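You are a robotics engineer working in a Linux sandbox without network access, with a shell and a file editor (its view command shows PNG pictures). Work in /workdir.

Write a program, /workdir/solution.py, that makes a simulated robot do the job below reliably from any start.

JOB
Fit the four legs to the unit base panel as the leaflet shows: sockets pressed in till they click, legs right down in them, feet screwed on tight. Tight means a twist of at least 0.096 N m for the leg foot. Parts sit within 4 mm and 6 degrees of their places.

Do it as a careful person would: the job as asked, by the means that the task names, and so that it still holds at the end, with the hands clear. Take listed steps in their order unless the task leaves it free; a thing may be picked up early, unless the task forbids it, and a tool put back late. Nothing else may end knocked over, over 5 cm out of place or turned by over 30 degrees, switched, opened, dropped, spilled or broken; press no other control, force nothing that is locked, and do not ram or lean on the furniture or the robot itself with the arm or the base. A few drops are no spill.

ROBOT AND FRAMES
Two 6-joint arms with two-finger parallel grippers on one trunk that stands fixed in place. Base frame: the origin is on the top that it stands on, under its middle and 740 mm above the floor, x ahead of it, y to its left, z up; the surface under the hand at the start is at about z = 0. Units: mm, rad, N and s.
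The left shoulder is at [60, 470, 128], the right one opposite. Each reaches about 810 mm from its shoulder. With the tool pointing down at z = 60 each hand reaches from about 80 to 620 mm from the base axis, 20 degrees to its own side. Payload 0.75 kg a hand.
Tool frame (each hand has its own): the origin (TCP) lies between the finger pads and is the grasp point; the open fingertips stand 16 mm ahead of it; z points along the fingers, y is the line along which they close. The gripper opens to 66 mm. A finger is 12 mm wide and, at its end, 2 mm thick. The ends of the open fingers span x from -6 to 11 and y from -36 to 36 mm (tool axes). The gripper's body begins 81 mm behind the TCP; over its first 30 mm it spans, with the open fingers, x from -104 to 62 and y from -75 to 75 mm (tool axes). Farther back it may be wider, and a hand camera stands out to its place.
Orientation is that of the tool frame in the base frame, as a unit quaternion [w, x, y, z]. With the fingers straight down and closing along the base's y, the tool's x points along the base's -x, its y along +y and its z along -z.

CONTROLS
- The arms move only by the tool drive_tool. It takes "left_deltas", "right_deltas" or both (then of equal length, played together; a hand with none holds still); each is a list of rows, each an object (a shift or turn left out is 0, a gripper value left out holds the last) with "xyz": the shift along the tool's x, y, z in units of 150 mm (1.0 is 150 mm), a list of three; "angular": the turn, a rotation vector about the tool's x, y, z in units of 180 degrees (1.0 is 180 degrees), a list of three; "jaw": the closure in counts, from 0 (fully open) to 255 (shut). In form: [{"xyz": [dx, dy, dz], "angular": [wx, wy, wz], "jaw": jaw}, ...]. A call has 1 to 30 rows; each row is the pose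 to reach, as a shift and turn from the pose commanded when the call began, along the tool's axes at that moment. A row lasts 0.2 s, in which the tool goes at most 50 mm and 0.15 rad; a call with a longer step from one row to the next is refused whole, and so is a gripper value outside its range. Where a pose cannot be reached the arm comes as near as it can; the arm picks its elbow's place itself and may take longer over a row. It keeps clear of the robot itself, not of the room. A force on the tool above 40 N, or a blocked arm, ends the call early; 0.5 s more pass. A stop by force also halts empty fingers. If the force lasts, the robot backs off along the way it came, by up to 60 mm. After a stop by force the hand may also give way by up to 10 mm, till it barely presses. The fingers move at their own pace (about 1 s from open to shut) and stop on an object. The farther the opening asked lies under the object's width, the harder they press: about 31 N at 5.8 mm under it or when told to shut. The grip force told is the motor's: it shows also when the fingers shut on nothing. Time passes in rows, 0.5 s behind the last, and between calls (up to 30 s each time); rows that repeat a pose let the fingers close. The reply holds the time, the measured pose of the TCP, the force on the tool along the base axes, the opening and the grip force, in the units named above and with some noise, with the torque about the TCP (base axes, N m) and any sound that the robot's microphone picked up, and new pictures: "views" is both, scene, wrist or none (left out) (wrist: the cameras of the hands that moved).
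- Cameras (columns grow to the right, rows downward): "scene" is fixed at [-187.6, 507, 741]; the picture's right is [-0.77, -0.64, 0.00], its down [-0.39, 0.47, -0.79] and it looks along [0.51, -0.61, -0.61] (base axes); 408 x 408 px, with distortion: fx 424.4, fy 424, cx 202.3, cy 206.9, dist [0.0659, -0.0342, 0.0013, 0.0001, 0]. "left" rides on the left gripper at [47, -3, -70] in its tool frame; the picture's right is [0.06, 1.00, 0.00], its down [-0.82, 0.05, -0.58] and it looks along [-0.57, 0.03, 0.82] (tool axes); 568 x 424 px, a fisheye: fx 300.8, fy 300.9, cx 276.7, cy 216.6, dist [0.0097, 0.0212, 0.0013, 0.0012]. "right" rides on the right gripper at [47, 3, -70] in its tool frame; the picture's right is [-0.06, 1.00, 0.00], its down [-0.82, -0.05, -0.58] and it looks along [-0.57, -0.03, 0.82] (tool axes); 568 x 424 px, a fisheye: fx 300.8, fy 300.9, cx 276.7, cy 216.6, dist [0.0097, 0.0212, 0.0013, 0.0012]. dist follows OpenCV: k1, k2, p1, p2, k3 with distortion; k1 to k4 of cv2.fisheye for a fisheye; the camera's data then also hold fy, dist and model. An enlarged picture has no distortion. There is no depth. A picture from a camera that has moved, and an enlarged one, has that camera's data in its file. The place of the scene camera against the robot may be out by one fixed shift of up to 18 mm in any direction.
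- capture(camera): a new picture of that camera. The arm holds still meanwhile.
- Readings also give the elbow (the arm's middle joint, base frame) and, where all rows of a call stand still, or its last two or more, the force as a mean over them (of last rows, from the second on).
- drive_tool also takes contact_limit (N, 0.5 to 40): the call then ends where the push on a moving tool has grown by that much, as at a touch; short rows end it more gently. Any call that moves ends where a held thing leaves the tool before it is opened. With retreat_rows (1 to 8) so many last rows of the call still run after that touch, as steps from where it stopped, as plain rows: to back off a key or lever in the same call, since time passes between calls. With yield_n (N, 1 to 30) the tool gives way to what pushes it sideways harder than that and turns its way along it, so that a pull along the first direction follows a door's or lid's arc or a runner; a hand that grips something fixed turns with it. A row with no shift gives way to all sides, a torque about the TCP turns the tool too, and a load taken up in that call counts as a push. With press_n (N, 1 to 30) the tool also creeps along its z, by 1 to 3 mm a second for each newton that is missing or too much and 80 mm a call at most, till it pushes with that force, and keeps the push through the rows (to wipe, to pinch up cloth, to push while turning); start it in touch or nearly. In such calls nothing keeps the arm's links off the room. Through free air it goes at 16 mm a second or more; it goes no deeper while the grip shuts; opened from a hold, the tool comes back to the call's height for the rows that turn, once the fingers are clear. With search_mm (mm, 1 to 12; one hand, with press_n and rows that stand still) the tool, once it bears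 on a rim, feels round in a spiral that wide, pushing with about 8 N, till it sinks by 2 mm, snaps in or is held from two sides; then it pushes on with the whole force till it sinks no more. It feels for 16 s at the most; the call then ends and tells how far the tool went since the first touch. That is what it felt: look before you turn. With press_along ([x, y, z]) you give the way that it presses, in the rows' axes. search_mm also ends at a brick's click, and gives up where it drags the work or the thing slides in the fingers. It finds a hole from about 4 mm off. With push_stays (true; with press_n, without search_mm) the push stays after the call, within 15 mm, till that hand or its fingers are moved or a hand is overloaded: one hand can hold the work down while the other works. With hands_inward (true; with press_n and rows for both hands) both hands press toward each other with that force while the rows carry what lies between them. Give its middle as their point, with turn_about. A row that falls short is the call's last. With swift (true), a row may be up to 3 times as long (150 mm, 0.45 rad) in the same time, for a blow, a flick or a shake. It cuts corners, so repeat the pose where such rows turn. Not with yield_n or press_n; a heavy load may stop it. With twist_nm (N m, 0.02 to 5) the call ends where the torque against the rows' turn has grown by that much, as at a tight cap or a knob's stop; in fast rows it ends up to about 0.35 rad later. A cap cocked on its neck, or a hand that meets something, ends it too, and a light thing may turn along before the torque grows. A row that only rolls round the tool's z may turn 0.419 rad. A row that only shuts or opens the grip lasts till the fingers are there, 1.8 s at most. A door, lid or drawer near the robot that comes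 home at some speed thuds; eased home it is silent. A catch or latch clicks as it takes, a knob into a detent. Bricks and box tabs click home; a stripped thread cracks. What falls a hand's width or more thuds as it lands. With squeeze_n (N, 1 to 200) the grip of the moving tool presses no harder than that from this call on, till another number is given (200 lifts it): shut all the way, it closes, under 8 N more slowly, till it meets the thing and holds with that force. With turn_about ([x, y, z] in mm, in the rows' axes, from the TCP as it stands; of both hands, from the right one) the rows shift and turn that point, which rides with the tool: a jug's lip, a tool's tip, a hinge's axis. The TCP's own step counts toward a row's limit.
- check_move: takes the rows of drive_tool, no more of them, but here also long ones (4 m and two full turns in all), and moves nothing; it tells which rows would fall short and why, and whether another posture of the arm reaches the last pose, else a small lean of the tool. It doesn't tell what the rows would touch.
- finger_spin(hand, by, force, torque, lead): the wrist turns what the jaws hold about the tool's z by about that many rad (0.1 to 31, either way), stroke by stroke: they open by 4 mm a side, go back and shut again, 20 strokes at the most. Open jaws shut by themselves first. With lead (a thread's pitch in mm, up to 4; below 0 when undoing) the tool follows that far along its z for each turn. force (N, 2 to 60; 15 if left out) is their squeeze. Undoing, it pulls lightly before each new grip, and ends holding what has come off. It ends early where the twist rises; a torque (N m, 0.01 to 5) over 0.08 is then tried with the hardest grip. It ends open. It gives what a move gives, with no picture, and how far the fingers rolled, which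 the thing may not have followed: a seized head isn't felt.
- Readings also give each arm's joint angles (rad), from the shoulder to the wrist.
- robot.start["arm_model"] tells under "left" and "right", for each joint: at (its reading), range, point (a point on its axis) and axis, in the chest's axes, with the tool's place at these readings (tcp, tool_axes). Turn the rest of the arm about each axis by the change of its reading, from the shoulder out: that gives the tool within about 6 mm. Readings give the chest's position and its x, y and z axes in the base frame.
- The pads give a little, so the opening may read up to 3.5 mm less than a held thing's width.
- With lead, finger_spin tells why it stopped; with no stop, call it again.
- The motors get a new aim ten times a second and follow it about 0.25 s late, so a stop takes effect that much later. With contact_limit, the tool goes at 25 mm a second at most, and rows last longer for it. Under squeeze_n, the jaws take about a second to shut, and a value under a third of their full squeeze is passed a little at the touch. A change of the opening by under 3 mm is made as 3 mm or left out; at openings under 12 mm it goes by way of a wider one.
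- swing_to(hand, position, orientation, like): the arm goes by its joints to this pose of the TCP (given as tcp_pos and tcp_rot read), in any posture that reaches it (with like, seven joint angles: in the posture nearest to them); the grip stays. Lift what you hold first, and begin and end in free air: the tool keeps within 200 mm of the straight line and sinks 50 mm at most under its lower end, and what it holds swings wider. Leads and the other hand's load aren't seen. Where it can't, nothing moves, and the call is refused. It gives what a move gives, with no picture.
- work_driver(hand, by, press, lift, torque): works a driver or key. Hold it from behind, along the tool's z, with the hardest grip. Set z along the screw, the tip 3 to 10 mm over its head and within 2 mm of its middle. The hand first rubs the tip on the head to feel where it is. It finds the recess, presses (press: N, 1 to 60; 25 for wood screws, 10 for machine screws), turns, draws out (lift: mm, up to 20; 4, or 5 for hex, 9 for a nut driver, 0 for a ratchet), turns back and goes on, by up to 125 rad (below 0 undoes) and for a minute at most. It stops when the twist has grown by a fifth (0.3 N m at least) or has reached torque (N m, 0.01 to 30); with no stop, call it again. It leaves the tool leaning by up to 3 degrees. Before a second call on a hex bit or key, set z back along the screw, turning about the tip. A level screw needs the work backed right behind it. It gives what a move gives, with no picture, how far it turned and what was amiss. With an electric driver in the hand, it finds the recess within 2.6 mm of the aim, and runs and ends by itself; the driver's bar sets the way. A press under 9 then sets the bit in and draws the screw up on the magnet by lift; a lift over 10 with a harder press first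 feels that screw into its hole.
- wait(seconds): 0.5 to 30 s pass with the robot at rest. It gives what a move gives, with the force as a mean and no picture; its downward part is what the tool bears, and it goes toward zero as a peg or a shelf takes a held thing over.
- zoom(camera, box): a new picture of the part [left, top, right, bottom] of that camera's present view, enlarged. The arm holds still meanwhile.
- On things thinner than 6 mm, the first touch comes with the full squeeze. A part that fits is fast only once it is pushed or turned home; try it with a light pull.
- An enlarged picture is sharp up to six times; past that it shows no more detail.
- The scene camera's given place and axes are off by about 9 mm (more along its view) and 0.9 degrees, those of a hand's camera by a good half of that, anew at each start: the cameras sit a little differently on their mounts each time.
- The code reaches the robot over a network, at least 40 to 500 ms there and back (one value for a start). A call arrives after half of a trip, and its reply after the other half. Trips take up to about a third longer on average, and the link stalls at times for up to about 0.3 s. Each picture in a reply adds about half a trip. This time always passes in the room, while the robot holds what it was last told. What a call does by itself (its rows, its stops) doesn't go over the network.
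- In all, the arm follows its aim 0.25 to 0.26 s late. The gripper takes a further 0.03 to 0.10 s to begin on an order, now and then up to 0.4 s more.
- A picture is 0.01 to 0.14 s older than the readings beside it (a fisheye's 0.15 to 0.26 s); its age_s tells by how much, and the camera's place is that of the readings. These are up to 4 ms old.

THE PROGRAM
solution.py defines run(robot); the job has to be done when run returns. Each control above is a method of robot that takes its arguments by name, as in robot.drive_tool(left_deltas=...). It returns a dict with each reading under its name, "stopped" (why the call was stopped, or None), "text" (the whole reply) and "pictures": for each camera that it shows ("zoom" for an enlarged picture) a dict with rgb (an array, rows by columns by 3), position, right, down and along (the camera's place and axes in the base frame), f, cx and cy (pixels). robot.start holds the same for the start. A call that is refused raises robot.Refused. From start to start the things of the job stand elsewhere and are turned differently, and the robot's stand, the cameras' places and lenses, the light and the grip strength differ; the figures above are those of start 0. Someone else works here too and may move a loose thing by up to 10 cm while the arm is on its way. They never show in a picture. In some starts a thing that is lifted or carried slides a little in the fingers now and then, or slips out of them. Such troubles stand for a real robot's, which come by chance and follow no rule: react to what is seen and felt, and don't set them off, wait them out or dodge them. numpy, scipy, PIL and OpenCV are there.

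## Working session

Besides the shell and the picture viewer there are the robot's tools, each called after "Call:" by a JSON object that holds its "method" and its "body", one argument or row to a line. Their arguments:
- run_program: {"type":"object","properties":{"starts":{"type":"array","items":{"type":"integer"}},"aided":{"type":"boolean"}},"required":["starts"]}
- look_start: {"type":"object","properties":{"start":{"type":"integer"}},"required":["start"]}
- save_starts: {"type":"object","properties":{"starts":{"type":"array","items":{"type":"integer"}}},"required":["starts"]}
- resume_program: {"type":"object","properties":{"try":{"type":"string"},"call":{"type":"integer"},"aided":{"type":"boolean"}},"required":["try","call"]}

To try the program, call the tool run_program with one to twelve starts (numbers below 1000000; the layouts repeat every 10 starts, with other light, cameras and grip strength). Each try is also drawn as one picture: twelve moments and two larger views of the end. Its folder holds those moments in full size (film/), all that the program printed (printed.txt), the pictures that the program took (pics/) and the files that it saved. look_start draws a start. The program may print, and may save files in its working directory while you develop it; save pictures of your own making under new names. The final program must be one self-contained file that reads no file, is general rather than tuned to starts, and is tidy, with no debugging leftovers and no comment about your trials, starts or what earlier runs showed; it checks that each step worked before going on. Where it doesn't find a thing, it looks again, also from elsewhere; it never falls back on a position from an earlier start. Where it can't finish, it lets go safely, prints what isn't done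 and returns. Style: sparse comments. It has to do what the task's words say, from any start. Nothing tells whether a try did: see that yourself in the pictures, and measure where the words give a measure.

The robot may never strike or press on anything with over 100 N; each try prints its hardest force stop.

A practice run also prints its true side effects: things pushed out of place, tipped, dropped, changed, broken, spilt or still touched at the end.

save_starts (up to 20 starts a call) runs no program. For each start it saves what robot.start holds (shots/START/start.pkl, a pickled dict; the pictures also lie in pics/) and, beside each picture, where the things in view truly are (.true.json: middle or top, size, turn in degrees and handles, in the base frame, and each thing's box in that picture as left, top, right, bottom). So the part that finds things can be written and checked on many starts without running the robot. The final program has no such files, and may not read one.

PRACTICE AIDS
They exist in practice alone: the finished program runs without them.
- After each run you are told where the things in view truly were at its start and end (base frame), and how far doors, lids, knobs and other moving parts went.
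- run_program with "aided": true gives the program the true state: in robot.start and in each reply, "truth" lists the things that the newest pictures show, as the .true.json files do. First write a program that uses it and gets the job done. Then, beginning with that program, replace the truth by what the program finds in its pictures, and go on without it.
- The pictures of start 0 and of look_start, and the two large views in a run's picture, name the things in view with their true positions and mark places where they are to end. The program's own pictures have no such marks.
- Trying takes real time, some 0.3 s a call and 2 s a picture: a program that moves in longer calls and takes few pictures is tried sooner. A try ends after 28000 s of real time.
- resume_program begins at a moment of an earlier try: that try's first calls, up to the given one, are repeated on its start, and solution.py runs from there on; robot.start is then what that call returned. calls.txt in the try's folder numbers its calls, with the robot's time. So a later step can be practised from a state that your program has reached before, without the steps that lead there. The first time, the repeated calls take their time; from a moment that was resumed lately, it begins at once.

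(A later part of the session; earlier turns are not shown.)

```bash
cd /workdir; grep -e 'stroke [01]\.' runs/016*/log.txt | head -8 | sed 's/stopped in.*measured one/STOP/' | cut -c1-200; grep -B12 'not home' runs/016*/log.txt | cut -c1-190;  grep -e q6 -e '^turn' runs/010*/printed.txt | sed 's/cmd-.*F/F/' | cut -c1-230 | tail -24; sed -n '1,3p;$p' runs/016*/calls.txt | cut -c1-150
```

```text
830 1108s stroke 0.78 22.00 False STOP [-19.2, -12.2, -0.1] [-0.04, -0.08, -0.04] [ 10.4 -39.2 -60.7 -16.6  12.5 118.9]
846 1127s stroke 0.81 22.00 False STOP [-17.6, -12.4, -0.6] [0.0, -0.05, -0.03] [  6.2 -36.8 -59.6 -16.3  12.6 118.7]
862 1146s stroke 0.95 22.00 False STOP [-16.7, -10.9, -6.7] [-0.2, -0.38, -0.2] [ -0.2  -7.4  -4.3  -9.2   2.9 121.1]
878 1164s stroke 0.93 22.00 False STOP [-18.7, -13.4, -0.4] [0.12, -0.04, -0.09] [  8.8 -35.6 -63.  -16.2  13.  118.3]
894 1183s stroke 0.85 22.00 False STOP [-4.3, -4.0, -2.7] [0.02, -0.2, -0.16] [  1.2 -13.9 -24.  -11.1   5.5 121. ]
910 1200s stroke 0.59 22.00 False STOP [-4.3, -3.7, -1.8] [-0.34, -0.06, 0.18] [  2.4  -9.7  -4.6  -9.4   2.8 121.1]
926 1218s stroke 0.77 22.00 False STOP [-1.3, -4.2, -9.4] [0.11, -0.14, -0.21] [  2.5 -14.  -26.7 -11.    5.9 120.7]
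942 1236s stroke 0.74 22.00 False STOP [-19.8, -13.2, -0.8] [0.03, -0.14, -0.1] [  6.3 -38.7 -65.9 -16.3  13.  118.3]
464 588s see socket 109 1.00 [-0.2  0.5  0.7 -0.   0.1  0. ]
471 597s over [-0.2 -0.3 -0.9  0.  -0.1 -0.2]
472 597s    truth over [('leg', [320.0, -288.0, 101.0], 179.0, 0), ('socket', [319.0, -289.0, 28.0], 79.0, 0), ('panel', [398.0, -148.0, 9.0], -90.0, 0)]
473 598s sunk 0 22.01
474 600s sunk 0 11.51
475 601s sunk 0 1.62
476 602s sunk 0 1.33
477 604s sunk 3 1.21
478 605s sunk 6 1.11
479 608s press 8 True  None [ -0.4   0.2 -30.4   0.2  -0.5  -0.2]
483 613s see leg 70 1.00 [-0.4  0.   3.6  0.2 -0.1  0. ]
484 613s    truth placed [('leg', [319.0, -289.0, 71.0], 179.0, 0), ('socket', [319.0, -289.0, 28.0], 79.0, 0), ('panel', [398.0, -148.0, 9.0], -90.0, 0)]
484 613s #### trouble the leg is not home
turn      235.9 tcp [320.2 -11.7 143.7] F [-0.9, -3.5, 4.8] M [1.03, -0.48, 0.08] w 51.7 30.8  
6 q6 1.79446657770842 [(' leg', [322.0, -14.0, 71.0], -47.0, 0), ('foot', [322.0, -14.0, 131.0], 118.0, 0), ('cket', [322.0, -14.0, 28.0], -106.0, 0), ('anel', [402.0, -154.0, 9.0], -90.0, 0)]
turn      250.0 tcp [320.  -12.  141.9] F [4.2, 6.2, 17.9] M [-0.1, 0.16, 0.03] w 51.3 31.3  
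turn      252.8 tcp [320.1 -12.5 141.2] F [-6.0, -11.9, 9.0] M [0.36, -0.18, 0.04] w 51.3 30.5  
turn      255.7 tcp [320.3 -12.2 140.4] F [2.7, 2.4, 16.7] M [0.1, 0.09, 0.06] w 51.3 30.5  
10 q6 1.7970314445039237 [(' leg', [322.0, -14.0, 71.0], -52.0, 0), ('foot', [322.0, -14.0, 129.0], -88.0, 0), ('cket', [322.0, -14.0, 28.0], -106.0, 0), ('anel', [402.0, -154.0, 9.0], -90.0, 0)]
turn      270.0 tcp [319.8 -12.5 137.8] F [8.5, 13.7, 26.2] M [-0.2, 0.26, 0.06] w 50.7 30.2  
turn      272.8 tcp [318.4 -11.8 137.3] F [9.7, 17.0, 26.4] M [-0.14, 0.31, 0.06] w 50.7 31.5  
turn      275.5 tcp [320.5 -13.  135.8] F [-2.6, -7.7, 13.5] M [0.68, -0.25, 0.04] w 50.7 30.7  
14 q6 1.7911038793175107 [(' leg', [322.0, -15.0, 71.0], -57.0, 0), ('foot', [322.0, -15.0, 127.0], 66.0, 0), ('cket', [322.0, -14.0, 28.0], -106.0, 0), ('anel', [402.0, -154.0, 9.0], -90.0, 0)]
turn      289.9 tcp [319.7 -12.9 131.9] F [2.6, 1.2, 17.7] M [0.41, -0.09, 0.04] w 49.8 31.1  
turn      292.7 tcp [317.8 -12.7 131.3] F [2.8, 7.1, 21.2] M [-0.14, 0.25, 0.07] w 49.8 31.3  
turn      295.4 tcp [319.5 -12.6 129.6] F [6.6, 12.2, 22.4] M [0.02, 0.16, 0.06] w 49.5 30.5  
14 q6 1.791555322157279 [(' leg', [322.0, -15.0, 71.0], -61.0, 0), ('foot', [322.0, -15.0, 125.0], -140.0, 0), ('cket', [322.0, -14.0, 28.0], -106.0, 0), ('anel', [402.0, -154.0, 9.0], -90.0, 0)]
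turn      309.7 tcp [319.  -12.8 126.9] F [5.0, 8.8, 22.0] M [-0.09, 0.12, 0.04] w 49.1 30.0  
turn      312.4 tcp [317.4 -12.1 126.4] F [2.1, 3.9, 20.0] M [-0.13, 0.31, 0.03] w 49.1 30.8  
turn      315.3 tcp [319.  -12.2 124.4] F [0.7, -2.1, 14.1] M [0.62, -0.27, 0.03] w 49.0 29.8  
14 q6 1.7875307559992664 [(' leg', [322.0, -15.0, 71.0], -65.0, 0), ('foot', [322.0, -15.0, 122.0], 14.0, 0), ('cket', [322.0, -14.0, 28.0], -106.0, 0), ('anel', [402.0, -155.0, 9.0], -90.0, 0)]
turn      329.9 tcp [318.1 -12.8 118.2] F [6.0, 10.4, 26.1] M [-0.41, 0.08, 0.16] w 47.8 27.9  
turn      334.3 tcp [316.6 -12.2 117.1] F [-1.0, -3.1, 18.0] M [0.17, 0.05, 0.16] w 47.4 26.7  
turn      338.0 tcp [318.  -13.1 115.4] F [-6.7, -13.2, 13.0] M [0.48, -0.17, 0.18] w 47.1 26.3  
18 q6 1.7863114407047298 [(' leg', [322.0, -15.0, 71.0], 166.0, 0), ('foot', [322.0, -15.0, 122.0], 171.0, 0), ('cket', [322.0, -15.0, 28.0], -119.0, 0), ('anel', [402.0, -155.0, 9.0], -90.0, 0)]
turn      352.1 tcp [316.1 -12.5 111.1] F [0.8, 1.4, 3.0] M [-0.26, 0.15, -0.04] w 45.4 29.6 stopped in row 4 (right hand): the torque grew by the amount asked; the commanded pose is now the measured one stopped in row 4 (right ha
18 q6 -1.4182476269444717 [(' leg', [322.0, -14.0, 71.0], 144.0, 0), ('foot', [322.0, -14.0, 122.0], 149.0, 0), ('cket', [322.0, -15.0, 28.0], -122.0, 0), ('anel', [402.0, -155.0, 9.0], -90.0, 0)]
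1 0.9 s swing_to
2 2.4 s drive_tool
3 3.4 s swing_to
1499 1937.5 s capture
```

```bash
cd /workdir; ls; ls src dev; wc -l src/*.py dev/*; cat dev/build.sh
```

```text
__pycache__
dev
pics
runs
shots
solution.py
src
start0
v
dev:
an1.py
an2.py
an3.py
an4.py
an5.py
an6.py
an7.py
an8.py
an9.py
b1.py
b2.py
b3.py
b4.py
b5.py
b6.py
base.py
build.sh
c1.py
c2.py
c3.py
c4.py
c5.py
c6.py
c7.py
cal.py
cal0.pkl
dbg.py
exp1.py
exp2.py
exp3.py
exp4.py
exp5.py
exp6.py
exp7.py
exph.py
jr.py
lg.sh
lib.py
pics.py
rec.py
sv.py

src:
10_geom.py
20_shapes.py
30_vision.py
35_room.py
37_find.py
40_arm.py
50_plan.py
60_job.py
      98 src/10_geom.py
     119 src/20_shapes.py
     198 src/30_vision.py
      80 src/35_room.py
     112 src/37_find.py
     309 src/40_arm.py
      95 src/50_plan.py
     393 src/60_job.py
      22 dev/an1.py
      12 dev/an2.py
      51 dev/an3.py
      40 dev/an4.py
      29 dev/an5.py
      29 dev/an6.py
      20 dev/an7.py
      42 dev/an8.py
      13 dev/an9.py
       8 dev/b1.py
      14 dev/b2.py
      37 dev/b3.py
      15 dev/b4.py
      23 dev/b5.py
      20 dev/b6.py
      71 dev/base.py
       3 dev/build.sh
       7 dev/c1.py
      21 dev/c2.py
      21 dev/c3.py
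      13 dev/c4.py
      41 dev/c5.py
      25 dev/c6.py
      33 dev/c7.py
      80 dev/cal.py
   17433 dev/cal0.pkl
      43 dev/dbg.py
      49 dev/exp1.py
      24 dev/exp2.py
      39 dev/exp3.py
      17 dev/exp4.py
      36 dev/exp5.py
      30 dev/exp6.py
      39 dev/exp7.py
      24 dev/exph.py
      22 dev/jr.py
       3 dev/lg.sh
      24 dev/lib.py
      11 dev/pics.py
      18 dev/rec.py
      32 dev/sv.py
   19938 total
#!/bin/bash
# usage: build.sh [extra files]
cd /workdir; cat src/[0-8]*.py > solution.py; for f in "$@"; do cat dev/$f >> solution.py; done; python3 -m py_compile solution.py
```

```bash
cd /workdir; cat src/10_geom.py src/20_shapes.py src/35_room.py
```

```text
"""Fits four sockets, legs and feet to the unit base panel. Units: mm, rad, N."""
import itertools
import math

import cv2
import numpy as np
from scipy.optimize import least_squares
from scipy.spatial.transform import Rotation

X, Y, Z = np.eye(3)
DEG = math.pi / 180


class Trouble(Exception):
    pass


# ---------------------------------------------------------------- geometry

def unit(v):
    v = np.asarray(v, float)
    return v / (np.linalg.norm(v, axis=-1, keepdims=True) + 1e-12)


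def norm(v):
    return float(np.linalg.norm(v))


def angle(a, b):
    return math.atan2(norm(np.cross(a, b)), float(np.dot(a, b)))


def rot(v):
    return cv2.Rodrigues(np.array(v, float).reshape(3, 1))[0]


def rotvec(R):
    return Rotation.from_matrix(R).as_rotvec()


def pose(R=np.eye(3), p=(0, 0, 0)):
    T = np.eye(4)
    T[:3, :3], T[:3, 3] = R, p
    return T


def inv(T):
    return pose(T[:3, :3].T, -T[:3, :3].T @ T[:3, 3])


def apply(T, P):
    return np.asarray(P, float) @ T[:3, :3].T + T[:3, 3]


def shifted(T, d):
    return pose(T[:3, :3], T[:3, 3] + d)


def turned(T, w, about):
    R = rot(w)
    return pose(R @ T[:3, :3], about + R @ (T[:3, 3] - about))


def exp6(x):
    return pose(rot(x[3:6]), x[:3])


def log6(T):
    return np.r_[T[:3, 3], rotvec(T[:3, :3])]


def gap6(goal, T):
    return np.r_[goal[:3, 3] - T[:3, 3], rotvec(goal[:3, :3] @ T[:3, :3].T)]


def swing(a, b):
    """Smallest rotation vector that takes direction a to direction b."""
    return unit(np.cross(a, b)) * angle(a, b)


def frame(z, y, p=(0, 0, 0)):
    z = unit(z)
    x = unit(np.cross(y, z))
    return pose(np.c_[x, np.cross(z, x), z], p)


def level(yaw):
    return np.array([math.cos(yaw), math.sin(yaw), 0.0])


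def ring(n):
    a = np.arange(n) * 2 * math.pi / n
    return np.c_[np.cos(a), np.sin(a), np.zeros(n)]


def line(a, b, n):
    return np.linspace(np.asarray(a, float), np.asarray(b, float), n)


# ---------------------------------------------------------------- shapes

class Shape:
    """A part as a stack of cylinders (radius, from z, to z); z is up once fitted.

    grips: z at which it is held from its upper and from its lower end.
    seat: its height on the thing that takes it. entry: how far it slides in to get there.
    """

    def __init__(self, name, stack, grips, seat, entry):
        self.name, self.stack = name, np.array(stack, float)
        self.grips, self.seat, self.entry = grips, seat, entry
        self.low, self.high = self.stack[:, 1].min(), self.stack[:, 2].max()
        self.middle = Z * (self.low + self.high) / 2
        self.rims = np.array([np.vstack([ring(20) * r + Z * a, ring(20) * r + Z * b]) for r, a, b in stack])
        self.balls = np.array([(*(u * (r - 7) + Z * z), 7) for r, a, b in stack if b - a > 4
                               for z in np.linspace(a + min(7, b - a), b - min(7, b - a), 1 + int((b - a) / 25)) for u in ring(6)])

    def grasp(self, turn, tilt):
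        """The tool's pose in the part's frame."""
        return pose(rot(Z * turn) @ rot(Y * (math.pi - tilt)), Z * self.grips[int(abs(tilt) > 1.7)])

    def resting(self, spot, yaw, lean):
        R = rot(Z * yaw) @ rot(Y * lean)
        return pose(R, spot - R @ self.middle * (1, 1, 0) - Z * (self.rims @ R[2]).min())

    def hit(self, eye, P):
        d = P - eye
        dz = np.where(abs(d[:, 2]) < 1e-6, 1e-6, d[:, 2])
        nearest = -(d[:, :2] @ eye[:2]) / (np.sum(d[:, :2] ** 2, 1) + 1e-9)
        hit = np.zeros(len(P), bool)
        for r, a, b in self.stack:
            ta, tb = (a - eye[2]) / dz, (b - eye[2]) / dz
            t = np.clip(nearest, np.minimum(ta, tb), np.maximum(ta, tb))
            hit |= (t > 0) & (np.linalg.norm(eye[:2] + t[:, None] * d[:, :2], axis=1) < r)
        return hit

    def distance(self, P):
        rho = np.hypot(P[..., 0], P[..., 1])
        return np.min([np.hypot(np.maximum(rho - r, 0), np.maximum(np.maximum(a - P[..., 2], P[..., 2] - b), 0))
                       + np.minimum(np.maximum(rho - r, np.maximum(a - P[..., 2], P[..., 2] - b)), 0)
                       for r, a, b in self.stack], 0)

    def outline(self, eye):
        """Silhouette points seen from eye, with their outward directions."""
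        u = ring(90)
        P, D = [], []
        away, heading = math.hypot(eye[0], eye[1]), math.atan2(eye[1], eye[0])
        for r, a, b in self.stack:
            P += [u * r + Z * a, u * r + Z * b]
            D += [np.cross(Z, u)] * 2
            n = int((b - a) / 2.5)
            if away > r and n > 1:
                for side in (-1, 1):
                    p = r * level(heading + side * math.acos(r / away))
                    P.append(line(p + Z * (a + 1), p + Z * (b - 1), n))
                    D.append(np.tile(Z, (n, 1)))
        P, D = np.vstack(P), np.vstack(D)
        N = unit(np.cross(D, P - eye))
        front, back = self.hit(eye, P + 0.12 * N), self.hit(eye, P - 0.12 * N)
        keep = front != back
        return P[keep], (N * np.where(back, 1, -1)[:, None])[keep]


SOCKET = Shape('socket', [(7, -12, 0), (27.9, 0, 4.8), (21.45, 4.8, 32)], (26, 3), 0, 12)
LEG = Shape('leg', [(15.2, 0, 2.5), (16.75, 2.5, 33), (17.05, 33, 72), (16.3, 72, 93.2), (14, 93.2, 96)], (76, 20), 5, 27)
FOOT = Shape('foot', [(21, 0, 31), (27.8, 31, 40), (26.5, 40, 41)], (36, 8), 90, 6)
SHAPES = (SOCKET, LEG, FOOT)
LYING = {SOCKET: 103, LEG: 90, FOOT: 77.5}
THREAD_LENGTH, PITCH = 11.5, 4.0

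# The panel's frame lies in the middle of its upper face.
PANEL_HALF, PANEL_THICK, HOLE_RADIUS = np.array([132.0, 190.0, 0.0]), 18.0, 7.15
HOLES = np.array([(a * 80.0, b * 140.0, 0.0) for a in (-1, 1) for b in (-1, 1)])


def panel_outline(eye):
    P, D, N = [], [], []
    for out in (X, -X, Y, -Y):
        mid, along = out * PANEL_HALF, np.cross(Z, out)
        # The long sides are white like the face, so a side in view ends at its lower edge.
        if out[0] and (eye - mid) @ out > 0:
            mid = mid - Z * PANEL_THICK
        half = abs(along @ PANEL_HALF) - 3
        P.append(line(mid - along * half, mid + along * half, int(half / 2)))
        D.append(np.tile(along, (len(P[-1]), 1)))
        N.append(np.tile(out, (len(P[-1]), 1)))
    for hole in HOLES:
        P.append(hole + ring(24) * HOLE_RADIUS)
        D.append(np.cross(Z, ring(24)))
        N.append(-ring(24))
    P, D, N = np.vstack(P), np.vstack(D), np.vstack(N)
    across = unit(np.cross(D, P - eye))
    return P, across * np.sign(np.sum(across * N, 1))[:, None]


# Corners of a finger in the tool frame, y counted from its pad.
TIP_NEAR, TIP_FAR, TIP_BACK = np.array([(8.5, 0.1, 16), (-1.6, 0, 15.8), (8.5, 1.1, 16)])
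EDGE_NEAR, EDGE_FAR = np.array([(4.0, 8.6, -20), (-7.0, 1.9, -20)])
FINGER = np.array([TIP_NEAR, TIP_FAR, TIP_BACK, TIP_FAR + 1.5 * Y, TIP_FAR + 4.2 * EDGE_FAR,
                   TIP_BACK + 3 * EDGE_NEAR, TIP_NEAR + 3 * EDGE_NEAR * (1, 0.1, 1), (-25, 36, -68)])
KNUCKLE = np.array([(x, y, z) for x, z in ((18, -30), (27, -42), (31, -55), (31, -66), (-25, -66)) for y in (2, 45)])


def both_fingers(P, opening):
    return [(P + Y * opening / 2) * (1, side, 1) for side in (-1, 1)]


def finger_outline(eye, opening):
    P, N = [], []
    for a, b in ((TIP_NEAR, TIP_FAR), (TIP_BACK, TIP_BACK + EDGE_NEAR), (TIP_FAR, TIP_FAR + 1.5 * EDGE_FAR)):
        for points in both_fingers(line(a, b, 24)[2:-2], opening):
            n = unit(np.cross(points[-1] - points[0], points - eye))
            inside = np.array([0, np.sign(points[0, 1]) * (opening / 2 + 3), 6])
            P.append(points)
            N.append(n * np.sign(np.sum(n * (points - inside), 1))[:, None])
    return np.vstack(P), np.vstack(N)


# ---------------------------------------------------------------- the room

LEAFLET_HALF, LEAFLET_DEPTH, LEAFLET_HEIGHT = 210.0, 195.0, 265.0
# The hand as balls (x, y, z, radius) in the tool frame; for the fingers y is counted from the pad.
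FINGER_BALLS = np.array([(x, y, z, r) for x in (-1, 7) for y, z, r in ((1, 14, 2), (2, 7, 3), (3, 0, 4), (4, -10, 5), (6, -22, 7))]
                        + [(4, 13, -37, 15), (4, 23, -56, 24)])
BODY_BALLS = np.array([(x, y, z, 20) for x in np.linspace(-84, 42, 5) for y in np.linspace(-55, 55, 4) for z in (-101, -128)]
                      + [(47, 0, -80, 22), (0, 0, -160, 55), (0, 0, -205, 55)])


def hand_balls(opening):
    fingers = FINGER_BALLS + (0, opening / 2, 0, 0)
    return np.vstack([fingers, fingers * (1, -1, 1, 1), BODY_BALLS])


def box_distance(P, low, high):
    out = np.maximum(low - P, P - high)
    return np.linalg.norm(np.maximum(out, 0), axis=-1) + np.minimum(out.max(-1), 0)


class Part:
    def __init__(self, shape, T):
        self.shape, self.T = shape, T
        self.hole, self.clicked, self.done = None, False, False

    @property
    def middle(self):
        return apply(self.T, self.shape.middle)


class Room:
    def __init__(self, shoulders):
        self.shoulders = shoulders
        self.panel, self.leaflet, self.parts, self.vacated = None, None, [], []
        self.unknown = True

    def at(self, hole, shape):
        return next((p for p in self.parts if p.hole == hole and p.shape is shape), None)

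    def seat(self, hole, shape):
        """Where a part rests once it is put on what the hole already holds."""
        below = self.panel @ pose(p=HOLES[hole]) if shape is SOCKET else self.at(hole, SHAPES[SHAPES.index(shape) - 1]).T
        return below @ pose(p=Z * shape.seat)

    def move_panel(self, T):
        for part in self.parts:
            if box_distance(apply(inv(self.panel), part.middle), -PANEL_HALF, PANEL_HALF + Z * 200) < 0:
                part.T = T @ inv(self.panel) @ part.T
        self.panel = T

    def fixed(self, P):
        """Distance to the table, the panel, the leaflet and the robot's feet."""
        d = [P[..., 2] - 150 * self.unknown, np.hypot(P[..., 0] - 20, P[..., 1]) - 60]
        for shoulder in self.shoulders:
            d.append(np.maximum(np.linalg.norm((P - shoulder)[..., :2], axis=-1) - 115, P[..., 2] - 130))
        if self.panel is not None:
            d.append(box_distance(apply(inv(self.panel), P), -PANEL_HALF - Z * 100, PANEL_HALF))
        if self.leaflet is not None:
            Q = apply(inv(self.leaflet), P)
            box = box_distance(Q, np.array([0, -LEAFLET_HALF, -99]), np.array([LEAFLET_DEPTH, LEAFLET_HALF, LEAFLET_HEIGHT]))
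            d.append(np.maximum(box, Q @ unit([-1, 0, 0.72])))
        return np.min(d, 0)

    def distance(self, P, skip=()):
        d = [self.fixed(P)]
        low, high = P.reshape(-1, 3).min(0) - 130, P.reshape(-1, 3).max(0) + 130
        for part in self.parts:
            if part not in skip and np.all((part.middle > low) & (part.middle < high)):
                d.append(part.shape.distance(apply(inv(part.T), P)))
        return np.min(d, 0)

    def gap_to_parts(self, spot, skip):
        return min([p.shape.distance(apply(inv(p.T), spot + Z * 20)) for p in self.parts if p not in skip], default=math.inf)

    def clearance(self, poses, balls, skip=()):
        """For each tool pose, the least gap between the balls and anything else."""
        poses = np.array(poses)
        P = balls[:, :3] @ poses[:, :3, :3].transpose(0, 2, 1) + poses[:, None, :3, 3]
        return (self.distance(P, skip) - balls[:, 3]).min(1)
```

```bash
cd /workdir; cat src/60_job.py
```

```text
# ---------------------------------------------------------------- the job

# Poses for looking over the table: heading toward the other arm (degrees), reach, height, lean, roll.
SURVEY = [(-22, 240, 280, -0.38, 0), (-25, 440, 225, -0.2, 0), (-15, 500, 260, 0.3, 0), (5, 500, 260, 0.3, 0.5),
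          (0, 440, 225, -0.2, 0.5), (22, 240, 280, -0.38, 0), (25, 440, 225, -0.2, -0.6), (25, 500, 260, 0.3, -0.4),
          (62, 440, 225, -0.2, 0), (68, 240, 280, -0.38, 0)]
RUN_PUSH, TIGHT_PUSH = 10.0, 22.0


def surround(shape, T, margin):
    middle = apply(T, shape.middle)
    rims = apply(T, shape.rims.reshape(-1, 3))
    return rims + unit(rims - middle) * margin


class Job:
    def __init__(self, robot):
        self.robot = robot
        self.arms = [Arm(robot, side) for side in ('right', 'left')]
        self.room = Room([arm.shoulder for arm in self.arms])
        self.random = np.random.default_rng(1)

    # Getting about

    def travel(self, arm, T, jaw=None):
        """Goes to T by the joints, with the shoulder raised as far as is needed to clear everything."""
        arm.anchor()
        q, ways = arm.joints(T), []
        if q is None:
            raise Trouble(f'the {arm.side} arm cannot reach that far')
        for up in (0, 0.07, 0.14, 0.22, 0.32, 0.45, 0.6):
            raised = np.eye(6)[1] * -up
            path = arm.between([arm.q, arm.q + raised, q + raised, q] if up else [arm.q, q])
            gaps = self.room.clearance([arm.true(x)[0] for x in [arm.q] + path], arm.balls(), [arm.part])
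            steps = np.arange(len(gaps))
            wanted = np.minimum(35, np.minimum(gaps[0] + 3 * steps, gaps[-1] + 3 * steps[::-1]))
            ways.append(((gaps - wanted).min(), path))
            if ways[-1][0] > -4:
                break
        arm.follow(max(ways, key=lambda way: way[0])[1], jaw)

    def park(self, arm):
        home = arm.aim(arm.shoulder * (1, 1, 0) + (260, 0, 270))
        if norm(gap6(home, arm.T)[:3]) > 40:
            self.travel(arm, home)

    def use(self, arm):
        for other in self.arms:
            if other is not arm:
                self.park(other)

    # Looking round

    def sweep(self, arm, jitter):
        inward, views = -np.sign(arm.shoulder[1]), []
        for heading, reach, height, tilt, roll in SURVEY:
            heading, roll = inward * (np.array([heading * DEG, roll]) + jitter * self.random.uniform(-1, 1, 2) * (0.15, 0.6))
            T = arm.aim(arm.shoulder * (1, 1, 0) + level(heading) * reach + Z * height, tilt, roll)
            if arm.joints(T) is not None:
                self.travel(arm, T, OPEN)
                arm.knows_fingers = arm.knows_fingers or arm.find_fingers()
                views.append(arm.look())
        return views

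    def circle_panel(self, arm):
        """Views of the panel from varied postures."""
        middle, views = self.room.panel[:3, 3], []
        for roll, side in ((-1.2, 0.3), (-0.6, -0.35), (0, 0.35), (0, 0), (0.6, 0.3), (1.2, -0.3)):
            for _ in range(500):
                p = middle * (1, 1, 0) + self.random.uniform((-220, -80, 200), (110, 330, 260)) * (1, np.sign(arm.shoulder[1]), 1)
                T = turned(arm.aim(p, self.random.uniform(-0.35, 0.6), roll), level(arm.heading(p)) * side, p)
                camera = T @ arm.mount
                if angle(middle - camera[:3, 3], camera[:3, :3] @ (0, -0.2, 1)) < 0.45 and arm.joints(T) is not None:
                    self.travel(arm, T)
                    views.append(arm.look())
                    break
        return views

    def calibrate(self):
        room, views, panels = self.room, [], []
        for arm in self.arms:
            self.use(arm)
            own, panel = [], None
            for attempt in range(3):
                own += self.sweep(arm, attempt > 0)
                if room.panel is None:
                    room.panel = search_panel(own)
                if room.panel is not None and arm.knows_fingers:
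                    own += self.circle_panel(arm)
                    panel = arm.calibrate(own, room.panel)
                if panel is not None:
                    break
            else:
                raise Trouble(f'the {arm.side} camera does not find the panel')
            views.append(own)
            panels.append(panel)
        room.panel = align(self.arms, panels, views)
        return views[0] + views[1]

    def look_round(self):
        self.room.unknown, views = True, []
        for arm in self.arms:
            self.use(arm)
            views += self.sweep(arm, True)
        return views

    def take_stock(self, views):
        """Finds the panel, the leaflet and all parts anew; tells whether none is missing."""
        room = self.room
        self.see_panel(best_views(views, room.panel[:3, 3], 6))
        room.leaflet, room.unknown = search_leaflet(views, room.panel), False
        before, room.parts = room.parts, []
        for hole in range(len(HOLES)):
            for shape in SHAPES:
                old = next((p for p in before if p.hole == hole and p.shape is shape), None)
                if old is None or not self.stands(old, best_views(views, old.middle)):
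                    break
                room.parts.append(old)
        return search_parts(views, room) and room.leaflet is not None

    def stands(self, part, views):
        return bool(views) and contrast(part.shape, part.T, views, Grid((-6, 7), (-6, 7), 2.0).points.reshape(-1, 3))[0].max() > 0.2

    def see_panel(self, views):
        room, masks = self.room, [view.hidden.copy() for view in views]
        for view, part in itertools.product(views, room.parts):
            view.hide(part.shape, part.T)
        fit = fit_panel(views, room.panel, 6, 1.0)
        if fit.support < 0.6 and len(views) > 1:
            fit = refind_panel(views, room.panel, 130)
        for view, mask in zip(views, masks):
            view.hidden = mask
        if fit is None or fit.support < 0.6 or fit.count < 25:
            raise Trouble('the panel is not where it was')
        LOG('panel', fit.count, fit.support, gap6(fit.T, room.panel))
        room.move_panel(fit.T)

    def close_up(self, arm, part):
        view = arm.look(surround(part.shape, part.T, 12))
        for other in self.room.parts:
            nearer = norm(other.middle - view.T[:3, 3]) < norm(part.middle - view.T[:3, 3])
            if other is not part and (nearer or other.shape is SOCKET and other.hole == part.hole is not None):
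                view.hide(other.shape, other.T)
        return view

    def accept(self, part, fit):
        LOG('see', part.shape.name, fit.count, fit.support, gap6(fit.T, part.T))
        if fit.support < 0.45 or fit.count < 30:
            raise Trouble(f'a {part.shape.name} is not where it was')
        part.T = fit.T

    def see_part(self, arm, part, off, lift, tilt, pivot=None):
        self.accept(part, fit_part(part.shape, part.T, [self.close_up(arm, part)], off, lift, tilt, pivot))

    def see_held(self, arm):
        """Measures how the part lies in the fingers; a small lean is taken for the picture's error."""
        part, pivot = arm.part, inv(arm.hold)[:3, 3]
        part.T = arm.T @ arm.hold
        view = self.close_up(arm, part)
        firm, free = (fit_part(part.shape, part.T, [view], off, 6, tilt, pivot) for off, tilt in ((4, 0.004), (8, 0.15)))
        LOG('held', firm.count, free.count, gap6(free.T, firm.T))
        slid = angle(free.T[:3, 2], part.T[:3, 2]) > 2 * DEG or free.count > 1.15 * firm.count
        self.accept(part, free if slid and free.count >= firm.count else firm)
        arm.hold = inv(arm.T) @ part.T

    # Handling

    def reach_for(self, arm, part, grasp):
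        """Looks at a part from close by and shuts the fingers on it."""
        self.use(arm)
        self.travel(arm, backed(part.T @ grasp), OPEN)
        level_part = angle(part.T[:3, 2], Z) < 0.1
        self.see_part(arm, part, 8, 2 if level_part else 4, 0.01 if level_part else 0.1)
        G = part.T @ grasp
        arm.ease(G, np.zeros(3), -G[:3, 2])
        LOG('at', gap6(G, arm.T))
        arm.grip(0)
        width = 2 * max(r for r, a, b in part.shape.stack if a <= grasp[2, 3] <= b)
        if not width - 7 < arm.width < width + 3:
            raise Trouble(f'the fingers missed the {part.shape.name}')

    def pick(self, arm, part, grasp):
        self.reach_for(arm, part, grasp)
        arm.part, arm.hold = part, inv(arm.T) @ part.T
        spot = np.r_[part.middle[:2], apply(part.T, part.shape.rims)[..., 2].min()]
        if self.room.fixed(spot + Z * 30) > 20:
            self.room.vacated.append(spot)
        self.lift(arm)
        self.see_held(arm)

    def lift(self, arm):
        arm.move([shifted(arm.T, Z * h) for h in (3, 8, 15, 27, 42, 60)])

    def release(self, arm):
        arm.grip(OPEN)
        arm.part = None
        arm.move([backed(arm.T, h) for h in (4, 12, 25, 45, BACK)])

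    def turn_for(self, arm, goal, skip):
        """The held part's best turn about its axis at the goal, as a pose in the part's frame."""
        def cost(turn):
            G = goal @ turn @ inv(arm.hold)
            return strain(arm, self.room, [G, backed(G), shifted(G, Z * 85)], hand_balls(OPEN), skip) + angle(G[:3, 2], -Z) ** 2

        turn = min((pose(rot(Z * a * DEG)) for a in range(0, 360, 5)), key=cost)
        return turn if cost(turn) < math.inf else None

    def viewpoint(self, arm, G, mouth):
        """A pose near above G from which the camera sees the mouth and the panel's edges past the held part."""
        edges = apply(self.room.panel, panel_outline(Z * 300)[0])
        edges = edges[np.linalg.norm((edges - mouth.mean(0))[:, :2], axis=1) < 200]
        view, best = View(self.robot.start['pictures'][arm.side], arm.mount), (-math.inf, None)
        view.hide_fingers(np.eye(4), arm.width)
        view.hide(arm.part.shape, arm.hold)
        for aside in np.vstack([np.zeros(3), ring(12) * 25, ring(12) * 45, ring(12) * 65]):
            T = shifted(G, aside + Z * 62)
            merit = sum(view.sees(view.project(apply(inv(T), P))).mean() for P in (mouth, edges)) - norm(aside) / 300
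            if merit > best[0] and strain(arm, self.room, [T], arm.balls(), [arm.part]) < 40:
                best = (merit, T)
        if best[1] is None:
            raise Trouble('there is no room over the place')
        return best[1]

    def lower(self, arm, goal, above, most):
        """Brings the held part down on the goal from that height, pushing up to most; gives the height that is left."""
        def height():
            return (arm.T @ arm.hold)[2, 3] - goal[2, 3]

        arm.ease(shifted(goal, Z * above) @ inv(arm.hold), apply(arm.hold, Z * arm.part.shape.low), Z)
        LOG('over', gap6(shifted(goal, Z * above), arm.T @ arm.hold))
        TRUTH(self, arm, 'over')
        start, push, arm.sounds = height(), 0, ''
        while height() > min(most, 1.2) and push <= most and 'snap' not in arm.sounds:
            before = height()
            if not arm.send(arm.ramp((arm.sunk(start - max(before - 9, -2), push), 3))):
                break
            LOG('sunk', push, height())
            push += 3 * (before - height() < max(0.5, min(4, before / 2)))
        return height()

    def put_down(self, arm, goals):
        """Sets the held part down at the first of the goals that the hand can reach."""
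        part = arm.part
        for goal in goals:
            turn = self.turn_for(arm, goal, [part])
            if turn is not None:
                self.travel(arm, shifted(goal @ turn, Z * 66) @ inv(arm.hold))
                self.see_held(arm)
                self.lower(arm, goal @ turn, 8, 0)
                part.T = goal @ turn
                return self.release(arm)
        raise Trouble(f'the {part.shape.name} cannot be put down as it is held')

    def insert(self, arm, hole):
        """Slides the held part into its place at the hole and leaves the fingers on it."""
        room, part, shape = self.room, arm.part, arm.part.shape
        stack = [room.at(hole, below) for below in SHAPES[:SHAPES.index(shape)]]
        for attempt in range(4):
            turn = self.turn_for(arm, room.seat(hole, shape), stack + [part])
            if turn is None:
                raise Trouble(f'the {shape.name} cannot be fitted as it is held')
            goal = room.seat(hole, shape) @ turn
            mouth = apply(goal, ring(12) * (10, 26, 20)[len(stack)] + Z * (shape.low + shape.entry))
            self.travel(arm, self.viewpoint(arm, shifted(goal, Z * shape.entry) @ inv(arm.hold), mouth))
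            self.see_held(arm)
            self.see_panel([arm.look()])
            for below in stack:
                below.T = room.seat(hole, below.shape)
            if stack:
                self.see_part(arm, stack[-1], 1.5, 0.5, 0.03 if shape is FOOT else 0.004, np.zeros(3))
            height = self.lower(arm, room.seat(hole, shape) @ turn, shape.entry + 4, 9)
            if arm.width < 15:
                raise Trouble(f'the {shape.name} slipped out')
            if height < 3.5 or 'snap' in arm.sounds:
                part.T, part.hole = room.seat(hole, shape), hole
                return
            self.lift(arm)
        raise Trouble(f'the {shape.name} does not go in')

    def press(self, arm, pushes):
        """Bears down on the held part, harder each time, till it is heard to snap in."""
        depth = arm.origin[0][2, 3] - arm.T[2, 3]
        for push in pushes:
            if 'snap' in arm.sounds or not arm.anchored:
                break
            ran = arm.send(arm.ramp((arm.sunk(depth, push), 5), (arm.sunk(depth, push), 3), (arm.sunk(depth), 4)))
            LOG('press', push, ran, arm.sounds, arm.reply['stopped'], gap6(arm.T, arm.origin[0]))
        return 'snap' in arm.sounds

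    def screw(self, foot):
        room = self.room
        arm, tilt, first, last = plan_stroke(self.arms, room, foot)
        LOG('strokes', arm.side, tilt / DEG, (first - last) / DEG)
        tight = 0
        for _ in range(40):
            self.reach_for(arm, foot, FOOT.grasp(first, tilt))
            left = apply(inv(room.seat(foot.hole, FOOT)), foot.T[:3, 3])[2] + THREAD_LENGTH
            push = TIGHT_PUSH if left < 1.5 else RUN_PUSH
            turns = np.linspace(0, first - last, math.ceil((first - last) / 0.13) + 1)
            path = arm.trace([shifted(turned(arm.T, -Z * a, foot.middle), -Z * PITCH * a / (2 * math.pi)) for a in turns])
            if path is None:
                raise Trouble('the hand cannot turn the foot')
            aims = arm.lead(path, push)
            ran = arm.send(arm.ramp((aims[0], 3)) + aims[1:])
            LOG('stroke', left, push, ran, arm.reply['stopped'], arm.reply[arm.side + '_wrist_force'], arm.reply[arm.side + '_moment'],
                gap6(arm.T, arm.true(path[-1])[0]))
            if ran:
                arm.play(arm.ramp((arm.q - arm.lag.mean(1), 3)))
            foot.T = shifted(foot.T, -Z * min(max(left, 0), PITCH * turns[-1] / (2 * math.pi)))
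            self.release(arm)
            TRUTH(self, arm, 'stroke', foot)
            tight += turns[-1] * (push == TIGHT_PUSH and ran)
            if tight > 4.5:
                foot.done = True
                return
        raise Trouble('a foot does not run down its thread')

    def fit(self, shape, hole):
        """Does the next thing toward having that part fitted at the hole."""
        room = self.room
        part = room.at(hole, shape)
        if part and shape is FOOT:
            return self.screw(part)
        if part:
            place = Place(room, shape, part.T, [p for p in room.parts if p.hole == hole])
            cost, arm, grasp = best_carry(self.arms, place, place)
            if arm is None:
                raise Trouble(f'no hand reaches the {shape.name}')
            self.reach_for(arm, part, grasp)
            arm.sounds = ''
        else:
            part, arm, grasp, stop = plan_carry(self.arms, room, shape, hole)
            LOG('---- carry', shape.name, hole, arm.side, part.middle, angle(grasp[:3, 2], -Z) / DEG, stop is not None and stop[:3, 3])
            self.pick(arm, part, grasp)
            if stop is not None:
                return self.put_down(arm, [stop])
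            self.insert(arm, hole)
        clicked = self.press(arm, {SOCKET: (19, 25, 30), LEG: (8,), FOOT: ()}[shape])
        part.clicked = part.clicked or clicked
        self.release(arm)
        self.see_part(arm, part, 5, 4, 0.02)
        down = abs(part.T[2, 3] - room.seat(hole, shape)[2, 3]) < 3.5
        part.done = down and (shape is LEG or part.clicked)
        TRUTH(self, arm, 'placed', part)
        if not part.done and shape is not FOOT:
            raise Trouble(f'the {shape.name} is not home')

    def missing(self):
        """Steps still to do, in the leaflet's order; the holes that are hardest to reach come first."""
        far = sorted(range(len(HOLES)), key=lambda k: -norm(apply(self.room.panel, HOLES[k]) - self.arms[0].shoulder))
        return [(shape, k) for shape in SHAPES for k in far if not (self.room.at(k, shape) and self.room.at(k, shape).done)]

    def free_hands(self):
        """Sets down what a hand still holds and takes the hands clear; tells whether that was all that was amiss."""
        tidy = False
        for arm in self.arms:
            part = arm.part
            if part and part.hole is None and arm.width > 15:
                leans = (0, LYING[part.shape], angle(arm.hold[:3, 2], -Z) / DEG)
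                places = [sorted(resting_places(self.room, part, (lean,)), key=lambda place: norm((place.T - arm.T)[:3, 3]))
                          for lean in leans]
                if self.room.clearance([arm.T], arm.balls(), [part])[0] < 15:
                    self.lift(arm)
                self.put_down(arm, [place.T for place in itertools.chain(*places)])
                tidy = True
            elif part or arm.width < OPEN - 4 or self.room.clearance([arm.T], arm.balls())[0] < 15:
                self.release(arm)
        return tidy

    def work(self):
        stocked = self.take_stock(self.calibrate())
        LOG('stock', stocked, len(self.room.parts))
        CHECK(self)
        troubles, clear = 0, True
        while troubles < 20:
            try:
                if not clear:
                    stocked, clear = self.free_hands() and stocked, True
                for _ in range(3):
                    stocked = stocked or self.take_stock(self.look_round())
                    LOG('restock', stocked, len(self.room.parts)) if troubles else 0
                stocked = True
                if not self.missing():
                    break
                self.fit(*self.missing()[0])
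            except (Trouble, self.robot.Refused) as trouble:
                LOG('#### trouble', trouble)
                troubles, clear = troubles + 1, False
                if troubles > 4: raise
        for arm in self.arms:
            self.park(arm)
```

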